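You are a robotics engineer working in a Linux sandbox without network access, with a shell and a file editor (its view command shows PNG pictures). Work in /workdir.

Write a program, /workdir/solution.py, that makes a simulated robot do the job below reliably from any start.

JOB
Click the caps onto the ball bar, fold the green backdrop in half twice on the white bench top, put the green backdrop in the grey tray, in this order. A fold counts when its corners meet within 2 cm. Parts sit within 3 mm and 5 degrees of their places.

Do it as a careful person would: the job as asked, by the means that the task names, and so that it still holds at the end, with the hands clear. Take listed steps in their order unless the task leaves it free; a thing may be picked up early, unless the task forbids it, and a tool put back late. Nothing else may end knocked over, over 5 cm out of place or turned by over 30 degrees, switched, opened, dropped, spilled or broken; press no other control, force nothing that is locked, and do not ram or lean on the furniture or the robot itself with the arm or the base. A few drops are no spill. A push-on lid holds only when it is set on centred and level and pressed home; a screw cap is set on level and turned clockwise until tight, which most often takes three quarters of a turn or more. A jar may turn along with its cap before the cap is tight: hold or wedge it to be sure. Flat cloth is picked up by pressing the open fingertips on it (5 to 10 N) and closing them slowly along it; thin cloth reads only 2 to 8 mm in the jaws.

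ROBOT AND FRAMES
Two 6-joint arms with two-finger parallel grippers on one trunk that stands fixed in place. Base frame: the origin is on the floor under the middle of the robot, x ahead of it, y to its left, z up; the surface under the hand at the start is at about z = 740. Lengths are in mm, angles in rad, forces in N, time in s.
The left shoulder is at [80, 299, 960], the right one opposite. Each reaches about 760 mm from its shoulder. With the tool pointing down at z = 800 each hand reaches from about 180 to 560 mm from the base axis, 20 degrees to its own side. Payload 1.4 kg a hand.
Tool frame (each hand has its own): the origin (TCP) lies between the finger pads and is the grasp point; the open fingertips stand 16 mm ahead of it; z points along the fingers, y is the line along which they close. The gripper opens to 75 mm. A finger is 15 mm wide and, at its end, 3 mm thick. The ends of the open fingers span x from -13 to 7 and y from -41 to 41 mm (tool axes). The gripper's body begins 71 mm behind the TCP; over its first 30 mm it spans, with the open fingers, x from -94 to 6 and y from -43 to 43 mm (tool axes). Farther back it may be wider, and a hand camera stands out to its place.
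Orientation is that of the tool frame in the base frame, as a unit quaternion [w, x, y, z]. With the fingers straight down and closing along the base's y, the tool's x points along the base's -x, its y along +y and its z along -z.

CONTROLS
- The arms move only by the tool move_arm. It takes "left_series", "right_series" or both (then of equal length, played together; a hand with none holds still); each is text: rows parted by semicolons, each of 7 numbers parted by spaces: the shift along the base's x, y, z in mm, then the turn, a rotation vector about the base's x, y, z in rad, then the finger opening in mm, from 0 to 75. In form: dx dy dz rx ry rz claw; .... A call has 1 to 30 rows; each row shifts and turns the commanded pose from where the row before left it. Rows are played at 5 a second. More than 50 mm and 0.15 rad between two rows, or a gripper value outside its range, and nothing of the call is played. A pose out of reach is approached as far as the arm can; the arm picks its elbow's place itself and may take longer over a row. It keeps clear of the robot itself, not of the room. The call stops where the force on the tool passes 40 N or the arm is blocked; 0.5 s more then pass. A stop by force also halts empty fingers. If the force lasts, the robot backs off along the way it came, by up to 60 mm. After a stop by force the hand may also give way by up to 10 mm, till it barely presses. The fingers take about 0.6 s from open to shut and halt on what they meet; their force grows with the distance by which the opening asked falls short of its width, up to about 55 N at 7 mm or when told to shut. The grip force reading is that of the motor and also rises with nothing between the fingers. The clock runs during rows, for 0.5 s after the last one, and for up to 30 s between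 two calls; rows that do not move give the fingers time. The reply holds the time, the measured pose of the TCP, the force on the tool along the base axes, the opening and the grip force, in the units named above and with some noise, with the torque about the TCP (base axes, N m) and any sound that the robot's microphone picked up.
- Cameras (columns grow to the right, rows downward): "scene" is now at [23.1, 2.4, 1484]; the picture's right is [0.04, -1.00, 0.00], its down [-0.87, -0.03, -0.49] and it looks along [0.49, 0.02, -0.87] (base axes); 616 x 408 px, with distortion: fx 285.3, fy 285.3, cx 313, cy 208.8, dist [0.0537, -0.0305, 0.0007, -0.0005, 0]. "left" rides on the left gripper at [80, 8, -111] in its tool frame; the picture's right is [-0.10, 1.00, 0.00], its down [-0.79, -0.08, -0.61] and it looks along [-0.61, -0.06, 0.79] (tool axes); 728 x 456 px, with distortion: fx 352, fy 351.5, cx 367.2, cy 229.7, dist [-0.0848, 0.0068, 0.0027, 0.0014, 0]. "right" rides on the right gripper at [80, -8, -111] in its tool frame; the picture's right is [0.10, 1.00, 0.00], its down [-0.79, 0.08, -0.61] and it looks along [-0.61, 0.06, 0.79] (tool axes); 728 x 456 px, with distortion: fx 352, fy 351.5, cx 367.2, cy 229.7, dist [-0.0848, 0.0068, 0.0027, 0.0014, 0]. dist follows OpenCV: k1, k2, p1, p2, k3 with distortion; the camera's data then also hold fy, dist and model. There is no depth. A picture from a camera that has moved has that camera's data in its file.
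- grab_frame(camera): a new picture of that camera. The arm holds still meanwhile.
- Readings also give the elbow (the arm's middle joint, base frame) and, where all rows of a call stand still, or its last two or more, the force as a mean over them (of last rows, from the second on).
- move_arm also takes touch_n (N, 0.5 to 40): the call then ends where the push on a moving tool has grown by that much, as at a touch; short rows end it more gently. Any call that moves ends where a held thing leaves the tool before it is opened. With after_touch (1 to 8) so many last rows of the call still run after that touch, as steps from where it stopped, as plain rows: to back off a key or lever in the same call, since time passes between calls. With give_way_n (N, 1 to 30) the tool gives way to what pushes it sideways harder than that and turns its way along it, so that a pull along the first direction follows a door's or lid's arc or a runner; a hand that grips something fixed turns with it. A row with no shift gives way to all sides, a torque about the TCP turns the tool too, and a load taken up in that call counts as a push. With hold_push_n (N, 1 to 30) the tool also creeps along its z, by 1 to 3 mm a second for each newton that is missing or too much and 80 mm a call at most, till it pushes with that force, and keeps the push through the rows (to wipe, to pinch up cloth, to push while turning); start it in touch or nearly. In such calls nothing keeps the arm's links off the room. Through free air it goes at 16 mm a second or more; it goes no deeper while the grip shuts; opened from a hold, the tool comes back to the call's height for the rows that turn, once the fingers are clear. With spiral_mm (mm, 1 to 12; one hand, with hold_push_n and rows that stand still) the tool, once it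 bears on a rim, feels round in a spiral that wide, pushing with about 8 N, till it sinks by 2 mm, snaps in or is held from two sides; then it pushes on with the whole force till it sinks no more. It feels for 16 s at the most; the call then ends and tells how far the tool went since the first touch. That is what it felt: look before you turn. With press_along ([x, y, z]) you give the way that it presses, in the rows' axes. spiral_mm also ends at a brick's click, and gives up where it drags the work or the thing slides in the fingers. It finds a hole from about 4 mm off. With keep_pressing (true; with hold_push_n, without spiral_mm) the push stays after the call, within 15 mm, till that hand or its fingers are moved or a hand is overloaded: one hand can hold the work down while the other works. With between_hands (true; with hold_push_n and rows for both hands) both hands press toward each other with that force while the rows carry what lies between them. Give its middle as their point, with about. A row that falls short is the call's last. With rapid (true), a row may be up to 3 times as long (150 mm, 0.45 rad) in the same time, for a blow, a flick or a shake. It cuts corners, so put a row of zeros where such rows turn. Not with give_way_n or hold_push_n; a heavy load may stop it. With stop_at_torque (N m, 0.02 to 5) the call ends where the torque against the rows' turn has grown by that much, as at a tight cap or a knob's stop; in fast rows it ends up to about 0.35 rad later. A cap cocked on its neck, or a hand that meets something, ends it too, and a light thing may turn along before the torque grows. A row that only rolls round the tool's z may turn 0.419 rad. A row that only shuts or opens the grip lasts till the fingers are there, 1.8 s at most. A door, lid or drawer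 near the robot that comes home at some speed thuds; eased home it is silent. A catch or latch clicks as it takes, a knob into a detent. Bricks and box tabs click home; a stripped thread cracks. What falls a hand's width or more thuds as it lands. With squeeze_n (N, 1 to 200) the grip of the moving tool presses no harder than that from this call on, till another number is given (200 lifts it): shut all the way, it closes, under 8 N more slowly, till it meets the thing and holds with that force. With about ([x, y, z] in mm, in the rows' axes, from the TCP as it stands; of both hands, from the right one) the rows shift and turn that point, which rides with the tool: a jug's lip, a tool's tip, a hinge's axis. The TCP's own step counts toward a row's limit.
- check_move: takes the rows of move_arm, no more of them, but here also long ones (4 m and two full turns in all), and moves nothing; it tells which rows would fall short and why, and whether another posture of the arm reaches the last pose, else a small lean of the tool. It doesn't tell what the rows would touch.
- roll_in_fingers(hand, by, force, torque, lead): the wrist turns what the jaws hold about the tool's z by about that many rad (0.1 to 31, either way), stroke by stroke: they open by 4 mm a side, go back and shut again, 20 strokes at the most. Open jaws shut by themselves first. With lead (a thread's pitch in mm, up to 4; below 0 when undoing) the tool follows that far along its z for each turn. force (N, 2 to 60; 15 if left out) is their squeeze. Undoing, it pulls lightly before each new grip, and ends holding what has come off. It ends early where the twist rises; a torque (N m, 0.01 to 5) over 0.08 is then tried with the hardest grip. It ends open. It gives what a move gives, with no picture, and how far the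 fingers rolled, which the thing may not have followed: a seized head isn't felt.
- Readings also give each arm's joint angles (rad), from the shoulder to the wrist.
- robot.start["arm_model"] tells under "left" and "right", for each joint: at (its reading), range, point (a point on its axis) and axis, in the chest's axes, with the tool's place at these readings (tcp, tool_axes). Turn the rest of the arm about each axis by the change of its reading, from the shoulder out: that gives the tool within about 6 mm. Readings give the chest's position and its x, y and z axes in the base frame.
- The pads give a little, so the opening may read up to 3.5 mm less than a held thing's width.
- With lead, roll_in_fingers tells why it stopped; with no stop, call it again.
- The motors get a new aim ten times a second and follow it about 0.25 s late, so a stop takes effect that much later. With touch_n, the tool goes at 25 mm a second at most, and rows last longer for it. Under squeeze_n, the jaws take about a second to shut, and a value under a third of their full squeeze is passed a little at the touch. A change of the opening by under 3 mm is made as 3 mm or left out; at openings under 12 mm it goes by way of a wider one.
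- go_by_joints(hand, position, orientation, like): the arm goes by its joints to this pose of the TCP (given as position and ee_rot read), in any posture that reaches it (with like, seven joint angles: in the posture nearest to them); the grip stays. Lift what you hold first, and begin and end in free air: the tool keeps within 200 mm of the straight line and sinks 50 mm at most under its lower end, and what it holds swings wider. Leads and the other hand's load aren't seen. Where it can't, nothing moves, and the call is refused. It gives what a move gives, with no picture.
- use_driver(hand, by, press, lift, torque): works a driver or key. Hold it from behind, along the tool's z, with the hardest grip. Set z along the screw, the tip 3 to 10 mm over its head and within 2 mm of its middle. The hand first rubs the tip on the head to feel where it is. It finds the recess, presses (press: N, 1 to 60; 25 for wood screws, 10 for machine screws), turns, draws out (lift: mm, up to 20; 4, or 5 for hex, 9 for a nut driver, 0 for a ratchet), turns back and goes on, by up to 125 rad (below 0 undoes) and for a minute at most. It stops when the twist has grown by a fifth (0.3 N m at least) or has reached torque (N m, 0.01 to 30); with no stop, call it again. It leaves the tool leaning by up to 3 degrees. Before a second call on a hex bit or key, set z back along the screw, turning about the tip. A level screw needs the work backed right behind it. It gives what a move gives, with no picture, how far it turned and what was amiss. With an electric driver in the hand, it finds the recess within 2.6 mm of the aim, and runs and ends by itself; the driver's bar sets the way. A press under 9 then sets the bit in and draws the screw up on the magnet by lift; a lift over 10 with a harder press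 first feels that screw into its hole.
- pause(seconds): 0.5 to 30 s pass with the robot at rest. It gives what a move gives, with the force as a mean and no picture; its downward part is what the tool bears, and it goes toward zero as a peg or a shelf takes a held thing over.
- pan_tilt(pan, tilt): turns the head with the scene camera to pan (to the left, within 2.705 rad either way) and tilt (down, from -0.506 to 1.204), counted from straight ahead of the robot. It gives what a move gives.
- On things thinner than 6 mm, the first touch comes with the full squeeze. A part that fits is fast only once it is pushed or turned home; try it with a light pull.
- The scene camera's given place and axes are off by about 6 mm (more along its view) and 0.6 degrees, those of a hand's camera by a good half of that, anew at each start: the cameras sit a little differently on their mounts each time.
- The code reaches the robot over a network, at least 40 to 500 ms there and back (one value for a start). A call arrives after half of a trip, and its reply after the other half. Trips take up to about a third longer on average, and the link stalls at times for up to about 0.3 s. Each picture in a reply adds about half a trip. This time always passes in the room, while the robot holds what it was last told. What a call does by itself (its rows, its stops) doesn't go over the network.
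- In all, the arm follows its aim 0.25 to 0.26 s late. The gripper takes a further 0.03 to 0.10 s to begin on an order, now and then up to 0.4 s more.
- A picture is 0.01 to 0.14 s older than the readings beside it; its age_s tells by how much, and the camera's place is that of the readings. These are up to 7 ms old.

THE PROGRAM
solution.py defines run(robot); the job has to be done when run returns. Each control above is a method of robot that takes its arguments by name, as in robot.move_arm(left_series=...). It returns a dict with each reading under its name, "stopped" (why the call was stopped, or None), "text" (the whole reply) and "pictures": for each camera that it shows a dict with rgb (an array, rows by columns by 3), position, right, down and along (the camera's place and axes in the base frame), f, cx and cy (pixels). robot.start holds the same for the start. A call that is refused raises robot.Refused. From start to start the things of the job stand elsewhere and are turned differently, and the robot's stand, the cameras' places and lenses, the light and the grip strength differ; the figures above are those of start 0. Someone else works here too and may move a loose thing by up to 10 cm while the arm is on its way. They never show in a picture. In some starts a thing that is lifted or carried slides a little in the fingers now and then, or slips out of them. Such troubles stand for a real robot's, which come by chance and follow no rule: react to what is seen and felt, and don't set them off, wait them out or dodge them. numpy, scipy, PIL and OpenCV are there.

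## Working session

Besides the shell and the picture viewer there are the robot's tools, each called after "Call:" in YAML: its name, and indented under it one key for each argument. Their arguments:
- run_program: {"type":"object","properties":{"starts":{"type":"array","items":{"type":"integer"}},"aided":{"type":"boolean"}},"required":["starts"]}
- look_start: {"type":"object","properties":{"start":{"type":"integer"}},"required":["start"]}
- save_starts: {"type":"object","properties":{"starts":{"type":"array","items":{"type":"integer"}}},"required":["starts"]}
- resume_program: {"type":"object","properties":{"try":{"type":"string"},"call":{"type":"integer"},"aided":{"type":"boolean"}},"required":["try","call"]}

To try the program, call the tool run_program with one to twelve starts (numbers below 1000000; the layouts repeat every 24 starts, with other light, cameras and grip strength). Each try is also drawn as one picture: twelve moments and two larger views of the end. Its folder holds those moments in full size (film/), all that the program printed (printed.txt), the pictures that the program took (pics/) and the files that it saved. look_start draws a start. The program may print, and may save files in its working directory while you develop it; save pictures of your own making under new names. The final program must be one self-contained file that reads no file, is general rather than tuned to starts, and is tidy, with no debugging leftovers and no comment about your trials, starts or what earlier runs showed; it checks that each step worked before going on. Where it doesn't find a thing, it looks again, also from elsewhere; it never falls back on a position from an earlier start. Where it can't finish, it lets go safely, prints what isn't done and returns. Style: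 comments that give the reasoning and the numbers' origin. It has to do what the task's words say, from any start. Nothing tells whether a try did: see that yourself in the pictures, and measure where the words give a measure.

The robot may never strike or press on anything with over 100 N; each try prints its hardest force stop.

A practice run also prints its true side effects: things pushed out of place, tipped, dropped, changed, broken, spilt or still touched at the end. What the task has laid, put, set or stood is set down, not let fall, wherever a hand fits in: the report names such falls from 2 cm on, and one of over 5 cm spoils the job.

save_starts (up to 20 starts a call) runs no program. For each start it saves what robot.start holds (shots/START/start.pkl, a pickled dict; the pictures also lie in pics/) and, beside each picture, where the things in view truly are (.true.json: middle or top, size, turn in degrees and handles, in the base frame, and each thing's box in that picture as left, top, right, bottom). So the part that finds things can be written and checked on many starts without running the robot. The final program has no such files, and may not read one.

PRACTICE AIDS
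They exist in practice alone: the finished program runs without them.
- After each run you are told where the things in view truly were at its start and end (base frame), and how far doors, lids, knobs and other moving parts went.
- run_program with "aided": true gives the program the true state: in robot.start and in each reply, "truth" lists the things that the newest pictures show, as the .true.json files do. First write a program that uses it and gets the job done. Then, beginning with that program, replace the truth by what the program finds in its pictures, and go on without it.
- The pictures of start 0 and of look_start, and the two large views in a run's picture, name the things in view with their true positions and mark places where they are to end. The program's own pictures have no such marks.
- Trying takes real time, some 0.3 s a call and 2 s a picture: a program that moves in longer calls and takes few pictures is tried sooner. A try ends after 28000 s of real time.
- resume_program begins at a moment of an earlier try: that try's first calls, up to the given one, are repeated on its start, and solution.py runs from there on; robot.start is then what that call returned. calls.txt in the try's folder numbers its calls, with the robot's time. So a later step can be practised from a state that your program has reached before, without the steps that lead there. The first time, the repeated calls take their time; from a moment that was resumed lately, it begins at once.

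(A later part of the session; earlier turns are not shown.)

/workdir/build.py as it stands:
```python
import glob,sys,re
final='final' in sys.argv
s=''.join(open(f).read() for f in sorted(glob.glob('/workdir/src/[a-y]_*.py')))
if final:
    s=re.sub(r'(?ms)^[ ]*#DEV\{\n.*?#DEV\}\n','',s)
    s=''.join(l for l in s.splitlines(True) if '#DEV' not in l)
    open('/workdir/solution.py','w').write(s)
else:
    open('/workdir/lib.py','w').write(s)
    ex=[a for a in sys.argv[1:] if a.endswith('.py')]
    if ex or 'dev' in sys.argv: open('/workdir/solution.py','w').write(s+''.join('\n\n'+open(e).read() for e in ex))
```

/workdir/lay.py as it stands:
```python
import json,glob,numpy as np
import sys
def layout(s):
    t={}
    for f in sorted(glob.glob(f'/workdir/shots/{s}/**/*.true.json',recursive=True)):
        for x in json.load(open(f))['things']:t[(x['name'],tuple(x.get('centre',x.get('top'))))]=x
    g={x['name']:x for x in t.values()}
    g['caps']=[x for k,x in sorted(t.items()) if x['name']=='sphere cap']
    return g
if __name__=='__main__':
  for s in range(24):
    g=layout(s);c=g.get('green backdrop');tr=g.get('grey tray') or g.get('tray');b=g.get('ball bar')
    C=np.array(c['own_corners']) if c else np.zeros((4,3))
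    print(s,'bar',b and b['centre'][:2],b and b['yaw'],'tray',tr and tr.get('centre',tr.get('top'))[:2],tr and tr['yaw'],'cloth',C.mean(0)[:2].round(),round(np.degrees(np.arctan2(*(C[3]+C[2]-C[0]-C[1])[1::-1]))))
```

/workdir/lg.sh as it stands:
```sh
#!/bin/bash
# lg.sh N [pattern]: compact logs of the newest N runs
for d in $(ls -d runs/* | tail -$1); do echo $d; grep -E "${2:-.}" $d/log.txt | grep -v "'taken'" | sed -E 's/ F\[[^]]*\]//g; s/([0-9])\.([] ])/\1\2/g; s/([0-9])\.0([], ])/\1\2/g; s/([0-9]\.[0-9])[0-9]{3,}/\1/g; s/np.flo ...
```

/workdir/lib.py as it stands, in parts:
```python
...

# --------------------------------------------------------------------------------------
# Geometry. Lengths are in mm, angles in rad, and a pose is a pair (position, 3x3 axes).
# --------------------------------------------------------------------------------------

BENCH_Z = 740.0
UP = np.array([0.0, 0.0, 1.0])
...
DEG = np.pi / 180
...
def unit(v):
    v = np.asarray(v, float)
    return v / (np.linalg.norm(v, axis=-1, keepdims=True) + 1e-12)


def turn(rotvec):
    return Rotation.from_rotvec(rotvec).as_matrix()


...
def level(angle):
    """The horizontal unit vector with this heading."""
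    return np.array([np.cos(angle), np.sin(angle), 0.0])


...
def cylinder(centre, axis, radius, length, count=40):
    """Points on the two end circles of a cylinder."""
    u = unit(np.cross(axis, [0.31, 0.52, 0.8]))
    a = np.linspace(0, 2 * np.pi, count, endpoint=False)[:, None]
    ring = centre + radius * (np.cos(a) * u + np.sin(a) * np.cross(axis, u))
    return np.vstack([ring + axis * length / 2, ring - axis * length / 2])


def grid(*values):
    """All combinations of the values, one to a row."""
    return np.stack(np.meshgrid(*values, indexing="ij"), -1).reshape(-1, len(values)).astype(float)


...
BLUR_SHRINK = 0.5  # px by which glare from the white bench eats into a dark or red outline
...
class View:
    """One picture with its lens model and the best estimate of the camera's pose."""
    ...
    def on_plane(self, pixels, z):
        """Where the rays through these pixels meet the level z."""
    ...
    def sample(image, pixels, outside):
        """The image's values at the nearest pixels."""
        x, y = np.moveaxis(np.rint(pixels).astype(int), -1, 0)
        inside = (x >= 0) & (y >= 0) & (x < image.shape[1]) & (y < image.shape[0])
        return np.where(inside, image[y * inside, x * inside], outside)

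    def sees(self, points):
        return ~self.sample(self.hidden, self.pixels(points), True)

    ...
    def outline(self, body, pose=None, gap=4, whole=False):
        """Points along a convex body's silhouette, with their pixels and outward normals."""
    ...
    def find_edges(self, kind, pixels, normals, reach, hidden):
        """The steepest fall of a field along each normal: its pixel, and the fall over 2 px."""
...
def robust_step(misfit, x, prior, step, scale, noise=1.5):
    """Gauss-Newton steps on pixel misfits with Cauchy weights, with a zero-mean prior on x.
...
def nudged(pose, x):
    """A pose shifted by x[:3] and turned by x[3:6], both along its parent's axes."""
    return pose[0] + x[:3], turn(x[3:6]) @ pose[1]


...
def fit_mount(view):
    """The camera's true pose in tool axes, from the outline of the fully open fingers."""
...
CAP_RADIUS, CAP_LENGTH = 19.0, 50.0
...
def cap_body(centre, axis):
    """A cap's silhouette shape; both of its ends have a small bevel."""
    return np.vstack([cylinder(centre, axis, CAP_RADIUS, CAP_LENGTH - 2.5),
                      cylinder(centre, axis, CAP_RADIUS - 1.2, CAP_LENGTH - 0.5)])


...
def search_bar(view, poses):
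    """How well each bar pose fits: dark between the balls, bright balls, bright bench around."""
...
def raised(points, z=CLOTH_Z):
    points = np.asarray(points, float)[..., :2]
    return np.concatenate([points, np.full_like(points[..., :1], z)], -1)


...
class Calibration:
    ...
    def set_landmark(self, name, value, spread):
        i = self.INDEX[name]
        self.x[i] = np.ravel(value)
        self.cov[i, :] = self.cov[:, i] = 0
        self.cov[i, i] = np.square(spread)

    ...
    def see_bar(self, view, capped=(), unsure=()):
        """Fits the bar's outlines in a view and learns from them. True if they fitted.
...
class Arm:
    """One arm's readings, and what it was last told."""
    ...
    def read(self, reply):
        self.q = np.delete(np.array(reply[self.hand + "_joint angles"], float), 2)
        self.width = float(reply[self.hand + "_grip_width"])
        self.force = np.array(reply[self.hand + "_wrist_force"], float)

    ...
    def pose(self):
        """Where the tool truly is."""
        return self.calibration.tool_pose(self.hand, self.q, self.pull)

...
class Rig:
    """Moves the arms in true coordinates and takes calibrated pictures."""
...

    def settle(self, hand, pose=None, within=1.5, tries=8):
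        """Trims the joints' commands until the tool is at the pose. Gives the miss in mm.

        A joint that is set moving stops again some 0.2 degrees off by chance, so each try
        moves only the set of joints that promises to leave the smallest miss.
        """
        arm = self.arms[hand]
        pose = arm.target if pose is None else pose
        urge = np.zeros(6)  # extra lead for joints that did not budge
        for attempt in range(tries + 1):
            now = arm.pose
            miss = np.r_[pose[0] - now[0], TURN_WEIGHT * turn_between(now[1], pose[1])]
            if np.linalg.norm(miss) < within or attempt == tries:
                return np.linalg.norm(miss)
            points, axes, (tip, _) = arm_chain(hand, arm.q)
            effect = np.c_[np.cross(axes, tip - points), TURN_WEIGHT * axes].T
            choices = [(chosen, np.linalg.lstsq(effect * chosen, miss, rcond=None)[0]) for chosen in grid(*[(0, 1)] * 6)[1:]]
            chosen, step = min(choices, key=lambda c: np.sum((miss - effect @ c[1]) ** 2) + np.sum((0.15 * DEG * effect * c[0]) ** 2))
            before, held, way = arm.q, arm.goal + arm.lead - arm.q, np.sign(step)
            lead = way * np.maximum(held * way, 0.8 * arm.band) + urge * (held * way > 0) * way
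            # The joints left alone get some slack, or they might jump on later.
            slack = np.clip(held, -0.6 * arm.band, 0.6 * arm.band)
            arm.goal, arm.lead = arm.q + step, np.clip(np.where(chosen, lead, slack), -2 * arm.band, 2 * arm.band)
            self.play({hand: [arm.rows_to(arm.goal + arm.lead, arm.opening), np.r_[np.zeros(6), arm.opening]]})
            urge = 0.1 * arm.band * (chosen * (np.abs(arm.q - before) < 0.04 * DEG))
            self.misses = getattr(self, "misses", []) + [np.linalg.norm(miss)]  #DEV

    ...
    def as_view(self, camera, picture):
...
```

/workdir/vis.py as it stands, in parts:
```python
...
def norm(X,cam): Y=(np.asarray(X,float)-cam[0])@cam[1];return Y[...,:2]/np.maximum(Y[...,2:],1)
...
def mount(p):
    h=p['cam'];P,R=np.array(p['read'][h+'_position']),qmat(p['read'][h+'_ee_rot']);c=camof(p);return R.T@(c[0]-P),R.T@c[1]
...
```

Call:
run_program:
  starts: [8]
  aided: true

```text
start 8: the program ran to its end; ended at 259 s after 144 calls; force stops 0; side effects: none; picture: runs/078_start8/film.png
truly, at the start (base frame, mm): sphere cap middle [396.0, 356.0, 759.0], turned -61.0 degrees; sphere cap middle [517.0, 349.0, 759.0], turned 155.0 degrees; sphere cap middle [564.0, 278.0, 759.0], turned 156.0 degrees; sphere cap middle [723.0, 272.0, 759.0], turned 1.0 degrees; green backdrop middle [544.0, -51.0, 741.0], its own corners [[375.0, 124.0, 741.0], [408.0, -254.0, 741.0], [714.0, -226.0, 741.0], [679.0, 150.0, 742.0]], 99% lying open; white bench top top [648.0, -395.0, 740.0], turned -90.0 degrees; tray top [537.0, -461.0, 744.0], turned -85.0 degrees; ball bar middle [533.0, 190.0, 771.0], turned -90.0 degrees
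truly, at the end (base frame, mm): sphere cap middle [396.0, 356.0, 759.0], turned -61.0 degrees; sphere cap middle [517.0, 349.0, 759.0], turned 155.0 degrees; sphere cap middle [564.0, 278.0, 759.0], turned 156.0 degrees; sphere cap middle [723.0, 272.0, 759.0], turned 1.0 degrees; green backdrop middle [544.0, -51.0, 741.0], its own corners [[375.0, 124.0, 741.0], [408.0, -254.0, 741.0], [714.0, -226.0, 741.0], [679.0, 150.0, 742.0]], 99% lying open; white bench top top [648.0, -395.0, 740.0], turned -90.0 degrees; tray top [537.0, -461.0, 744.0], turned -85.0 degrees; red reject bin middle [110.0, 561.0, 1010.0], turned 0.0 degrees; ball bar middle [533.0, 190.0, 771.0], turned -90.0 degrees; grey tray middle [537.0, -461.0, 752.0], turned -85.0 degrees
```

```bash
cd /workdir; ./lg.sh 1
```

```text
runs/078_start8
[381 200 859] [1.26 0.65] [-0.29 0.16 -0.15] then [-0.26 -0.16 0.34]
[410 184 871] [4.02 0.57] [ 0.19 0.22 -0.14] then [-2.45 -0.79 0.36]
[556 122 872] [4.54 6.79 4.48 1.22 1.33 2.99 2.38 2.89 2.25] [ 0.22 -2.06 -0.27] then [-2.21 -0.18 -0.71]
[392 282 882] [3.69 2.6 2.38 2.59 1.46 1.07] [0.3 0.87 0.52] then [-1 0.48 0.1 ]
[376 112 881] [2.78 0.63] [ 0.09 -0.24 0.3 ] then [-0.13 1.22 -0.73]
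[325 -50 850] [2.5 1.99 1.01] [0.52 0.47 0.06] then [0.44 0.9 1.52]
[560 109 892] [8.94 3.37 1.17] [0.6 0.53 0.47] then [-3.85 0.96 -4.81]
[512 73 892] [3.74 3.05 1.96 1.53 0.94] [-0.57 0.22 0.32] then [ 0.11 2.16 -1.26]
[264 301 865] [3.21 0.87] [ 0.56 -0.1 0.44] then [-0.55 0.53 1.09]
[379 255 865] [2.65 2.73 2.67 1.73 1.12] [-0.29 -0.41 0.94] then [-0.91 -0.06 -0.29]
[ 451 -112 887] [9.96 3.52 1.43 1.24 1.28 1.26 1.26 1.08] [ 0.53 -0.21 -0.06] then [-0.56 -1.29 -2.25]
[ 482 -195 893] [1.9 1.62 1.34 1.1 ] [ 0.62 0.68 -0.27] then [ 0.2 1.2 -0.31]
[ 412 -223 899] [5.03 1.19] [-0.09 0.53 -1.01] then [-0.29 0.73 -0.73]
[ 484 -466 861] [5.4 1.58 0.88] [ 0.18 0.24 -0.45] then [-2.41 0.23 -1.05]
[449 16 872] [11.85 5.96 10.5 4.1 3.87 3.37 2.53 1 ] [0.05 0.88 0.14] then [-2.39 0.61 -1.86]
[ 605 -350 873] [4.76 1.62 2.11 4.71 1.29 3.22 3.75 4.74 3.15] [-2.4 -0.2 -1.65] then [ 0.27 0.94 -3.54]
[424 1 877] [5.8 3.21 3.37 1 ] [0.63 0.46 0.28] then [ 1.08 0.07 -1.03]
[ 470 -329 872] [6.96 3.14 2.15 2.15 2.36 0.92] [-0.59 0.51 0.29] then [-1.37 0.23 -3.85]
[ 613 -198 869] [2.73 2.02 1.97 8.57 8.47 8.11 1.52 2.03 9.13] [-1.62 -0.21 -8.87] then [-2.31 0.38 -5.99]
[ 402 -301 897] [3.92 1.11] [-0.25 0.14 0.74] then [-0.5 0.56 0.4 ]
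```

```bash
cd /workdir
python3 - <<'E'
s=open('/workdir/src/c_motion.py').read()
s=s.replace("within=1.5, tries=8):","within=1.2, tries=14):").replace("if np.linalg.norm(miss) < within or attempt == tries:","if np.linalg.norm(miss) < within + 0.2 * attempt or attempt == tries:")
open('/workdir/src/c_motion.py','w').write(s)
s=open('/workdir/src/b_vision.py').read()
a=s.index('''

# --------------------------------------------------------------------------------------
# The cloth''')
s=s[:a]+'''

def find_bar(view):
    """The bar's pose (x, y, heading) that fits a view best, or None."""
    poses = grid(np.arange(250, 700, 8), np.arange(50, 550, 6), np.arange(-40, 41, 8) * DEG)
    best = poses[search_bar(view, poses).argmax()]
    poses = best + grid(np.arange(-12, 13, 2), np.arange(-8, 9, 1), np.arange(-6, 7, 1) * DEG)
    score = search_bar(view, poses)
    view.bar_score = score.max()  #DEV
    return poses[score > score.max() - 0.02].mean(0) if score.max() > 0.6 else None


LYING_Z, STANDING_Z = BENCH_Z + CAP_RADIUS, BENCH_Z + CAP_LENGTH / 2


def match_cap(view, caps, reach):
    """Slides each guess at a cap up to `reach` mm over the picture to meet a red outline.

    Gives the best one, moved there along its own level, and its mean contrast.
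    """
    best = (None, 0.0)
    redness = np.where(view.hidden, np.nan, np.clip(view.field["red"], 0, 0.3) / 0.3)
    for centre, axis in caps:
        _, pixels, normals = view.outline(cap_body(centre, axis), gap=3)
        scale = view.focal[0] / np.linalg.norm(centre - view.pose[0])
        shifts = grid(*[np.arange(-reach, reach + 1, 1.5) * scale] * 2)
        spots, probe = pixels + shifts[:, None], max(1.3, 2 * scale) * normals
        inside, outside = (view.sample(redness, spots + side * probe, np.nan) for side in (-1, 1))
        score = np.nan_to_num(inside - outside, nan=0.2).sum(1) / max(len(pixels), 1)
        if score.max() > best[1]:
            best = (view.on_plane(view.pixels(centre) + shifts[score.argmax()], centre[2]), axis), score.max()
    return best


def fit_cap(view, cap, ways, spread):
    """Fits a cap's outline, from a guess. Gives the cap and the share of its outline that fits.

    `ways` are the motions allowed, as rows (shift, turn about its centre), and `spread` how
    far each is likely to go.
    """
    ways, x = np.array(ways, float), np.zeros(len(ways))
    scale = view.focal[0] / np.linalg.norm(cap[0] - view.pose[0])
    for reach in np.maximum(np.array([5, 3, 1.5, 1]) * scale, 2):
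        centre, axis = nudged(cap, x @ ways)
        points, pixels, normals = view.outline(cap_body(centre, axis), gap=2 + scale)
        found, strength = view.find_edges("red", pixels, normals, reach, view.hidden)
        local, good = (points - centre) @ turn((x @ ways)[3:]), strength > 0.05
        if good.sum() < 10:
            return cap, 0.0

        def misfit(y):
            place, offsets = nudged((cap[0], local.T), y @ ways)
            return ((view.pixels(place + offsets.T) - found) * normals).sum(1)[good] - BLUR_SHRINK

        x, _, r = robust_step(misfit, x, np.diag(1 / np.square(spread)), np.array(spread) / 100, reach / 3)
    return nudged(cap, x @ ways), np.sum(np.abs(r) < max(1, 0.6 * scale)) / len(points)


def fit_resting_cap(view, cap):
    """Fits a cap that rests on something: its place, its heading, and a little its height."""
    return fit_cap(view, cap, np.eye(6)[[0, 1, 2, 5]], [15, 15, 1.5, 0.3])


def find_cap(view, near, reach):
    """The cap, lying or standing on the bench, within `reach` mm of a point; None if there is none."""
    for reach in (reach, 6):
        guesses = [(raised(near, LYING_Z), level(a)) for a in np.arange(0, 180, 12) * DEG]
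        cap, contrast = match_cap(view, guesses + [(raised(near, STANDING_Z), -UP)], reach)
        if contrast < 0.3:
            return None
        near = cap[0]
    cap, share = fit_resting_cap(view, cap)
    view.cap_fit = (contrast, share)  #DEV
    return cap if share > 0.4 else None


def end_brightness(view, cap):
    """The end of a cap that faces the camera: its outward axis, how squarely it shows, and
    how bright its middle is against its rim. An open end has a dark middle."""
    centre, axis = cap
    outward = axis * np.sign((view.pose[0] - centre) @ axis)
    end = centre + outward * CAP_LENGTH / 2
    middle, rim = (view.pixels(np.vstack([cylinder(end, outward, r, 0, 24) for r in radii])) for radii in ((4, 8, 11), (17,)))
    if view.sample(view.hidden, middle, True).mean() > 0.3:
        return outward, 0.0, 1.0
    red = np.where(view.hidden, np.nan, view.rgb[..., 0])
    dark, bright = np.nanpercentile(view.sample(red, middle, np.nan), 30), np.nanmedian(view.sample(red, rim, np.nan))
    return outward, outward @ unit(view.pose[0] - end), dark / bright
'''+s[a:]
open('/workdir/src/b_vision.py','w').write(s)
E
python3 build.py; cat > t21.py <<'E'
from lib import *
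from lay import layout
import pickle,time
np.set_printoptions(precision=2,suppress=True,linewidth=190)
class Rb:pass
O={0:[],1:[]}
for s in range(24):
    rb=Rb();rb.start=pickle.load(open(f'shots/{s}/start.pkl','rb'));rig=Rig(rb);g=layout(s);cal=rig.calibration
    cal.mount['left']=fit_mount(View('left',rb.start['pictures']['left']))[0]
    v=rig.as_view('left',rb.start['pictures']['left']);cal.set_landmark('bar',g['ball bar']['centre'][:2]+[0],[.5,.5,.003]);ok=cal.see_bar(v);line=f'{s} {ok} '
    for c in g['caps']:
        p=np.array(c['centre']);a=-level(c['yaw']*DEG) if c['tilt'] else -UP
        vis=v.sees(cap_body(p,a)).mean()
        if vis<.7:continue
        t=time.time();f=find_cap(v,p+[8,-6,0],20)
        if f is None:line+=f'| NONE {vis:.1f} ';continue
        o,sq,br=end_brightness(v,f);O[int(o@a>0)].append((round(sq,2),round(br,2)))
        line+=f'| {(f[0]-p).round().astype(int).tolist()} {np.arccos(min(1,abs(f[1]@a)))/DEG:.0f} c{v.cap_fit[0]:.2f} s{v.cap_fit[1]:.2f} '
    print(line)
print(time.time()-t)
for k in O:print(k,' '.join('%.2f:%.2f'%x for x in sorted(O[k])))
E
python3 t21.py
```

```text
0 True | [0, 0, 0] 1 c0.80 s1.00 | [0, -1, 0] 0 c0.80 s1.00 
1 True | [0, 0, 0] 0 c0.77 s1.00 | [2, 0, 0] 0 c0.75 s1.00 
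2 True | [0, -1, 0] 0 c0.68 s0.84 | [-1, -3, 0] 0 c0.72 s1.00 
3 True | [1, -2, -2] 1 c0.58 s1.00 | [0, -1, -1] 0 c0.72 s1.00 | [-3, -4, -1] 0 c0.71 s1.00 
4 True | [1, -1, 0] 0 c0.76 s1.00 | NONE 0.7 
5 True | [0, -1, 0] 0 c0.89 s1.00 | [-1, -1, 0] 0 c0.91 s1.00 | [-1, -1, -1] 1 c0.90 s1.00 
6 True | [0, -1, 0] 0 c0.84 s1.00 | [-5, 0, 0] 1 c0.58 s0.70 
7 True | [2, -1, 0] 1 c0.71 s0.81 
8 True | [-1, -1, -1] 1 c0.79 s0.89 
9 True | [0, 0, 0] 0 c0.86 s1.00 | [1, 0, 0] 0 c0.67 s0.96 
10 True | [-1, 1, 0] 1 c0.75 s1.00 | [-1, 0, 0] 0 c0.81 s1.00 | [-2, 0, 0] 1 c0.72 s1.00 
11 True 
12 True | [0, -2, 0] 0 c0.78 s1.00 | [-1, -1, 0] 0 c0.77 s1.00 | [-1, -2, 0] 0 c0.69 s1.00 | [-8, 0, 0] 1 c0.76 s1.00 
13 True | [0, -2, 0] 0 c0.85 s0.97 | [-1, -2, 0] 0 c0.64 s0.77 | [-4, -1, 0] 0 c0.74 s1.00 
14 True | [0, -1, 0] 0 c0.75 s1.00 | [0, 0, 0] 1 c0.55 s0.71 | [0, 1, 0] 0 c0.68 s1.00 | [0, 1, 0] 0 c0.64 s1.00 
15 True | [0, 0, 0] 0 c0.67 s0.96 | [-2, -1, 0] 0 c0.63 s1.00 
16 True | [-2, -2, 0] 0 c0.77 s1.00 | [-2, 0, 0] 0 c0.69 s1.00 | [0, 0, 0] 1 c0.75 s0.83 
17 True | [-2, 1, 0] 0 c0.73 s1.00 | [-2, 0, 0] 0 c0.69 s1.00 | [-1, 0, 0] 1 c0.63 s1.00 | [-1, 2, 0] 1 c0.66 s0.98 
18 True | [1, -1, 0] 0 c0.61 s1.00 | [1, -2, 0] 0 c0.63 s1.00 
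19 True | [0, 1, 0] 1 c0.67 s1.00 | [0, 1, 0] 0 c0.60 s0.90 | [2, -1, 0] 4 c0.48 s0.67 
20 True | [1, 0, 0] 0 c0.73 s0.99 | [0, 0, 0] 0 c0.69 s1.00 | [-5, -2, 0] 1 c0.51 s0.74 
21 True | [0, 0, 0] 0 c0.78 s1.00 | [1, 0, 1] 0 c0.64 s1.00 
22 True | [-1, -1, 0] 1 c0.68 s0.84 | [-2, 0, 0] 0 c0.73 s0.91 
23 True | [1, -1, 0] 0 c0.80 s1.00 | [-1, -2, -1] 0 c0.79 s1.00 | [1, 0, 0] 0 c0.73 s0.94 
0.04507946968078613
0 -0.06:1.01 -0.04:0.98 0.02:0.98 0.04:0.93 0.07:0.96 0.09:0.99 0.12:0.92 0.13:0.87 0.16:0.94 0.17:0.89 0.20:0.78 0.21:0.90 0.21:1.03 0.24:0.86 0.27:0.86 0.28:0.80 0.28:0.84 0.29:0.96 0.40:1.02 0.40:1.02 0.41:0.96 0.46:0.90 0.46:0.92 0.47:0.98 0.47:1.02 0.52:1.01 0.59:0.97 0.63:1.04 0.83:1.05
1 -0.05:0.97 0.00:1.00 0.03:0.95 0.10:0.87 0.15:0.68 0.22:0.72 0.23:0.71 0.24:0.77 0.25:0.82 0.29:0.73 0.29:0.81 0.30:0.63 0.30:0.78 0.34:0.72 0.34:0.81 0.41:0.63 0.44:0.75 0.45:0.63 0.51:0.78 0.52:0.72 0.52:0.75 0.57:0.71 0.59:0.69 0.60:0.63 0.69:0.55 0.73:0.44 0.78:0.43 0.78:0.44
```

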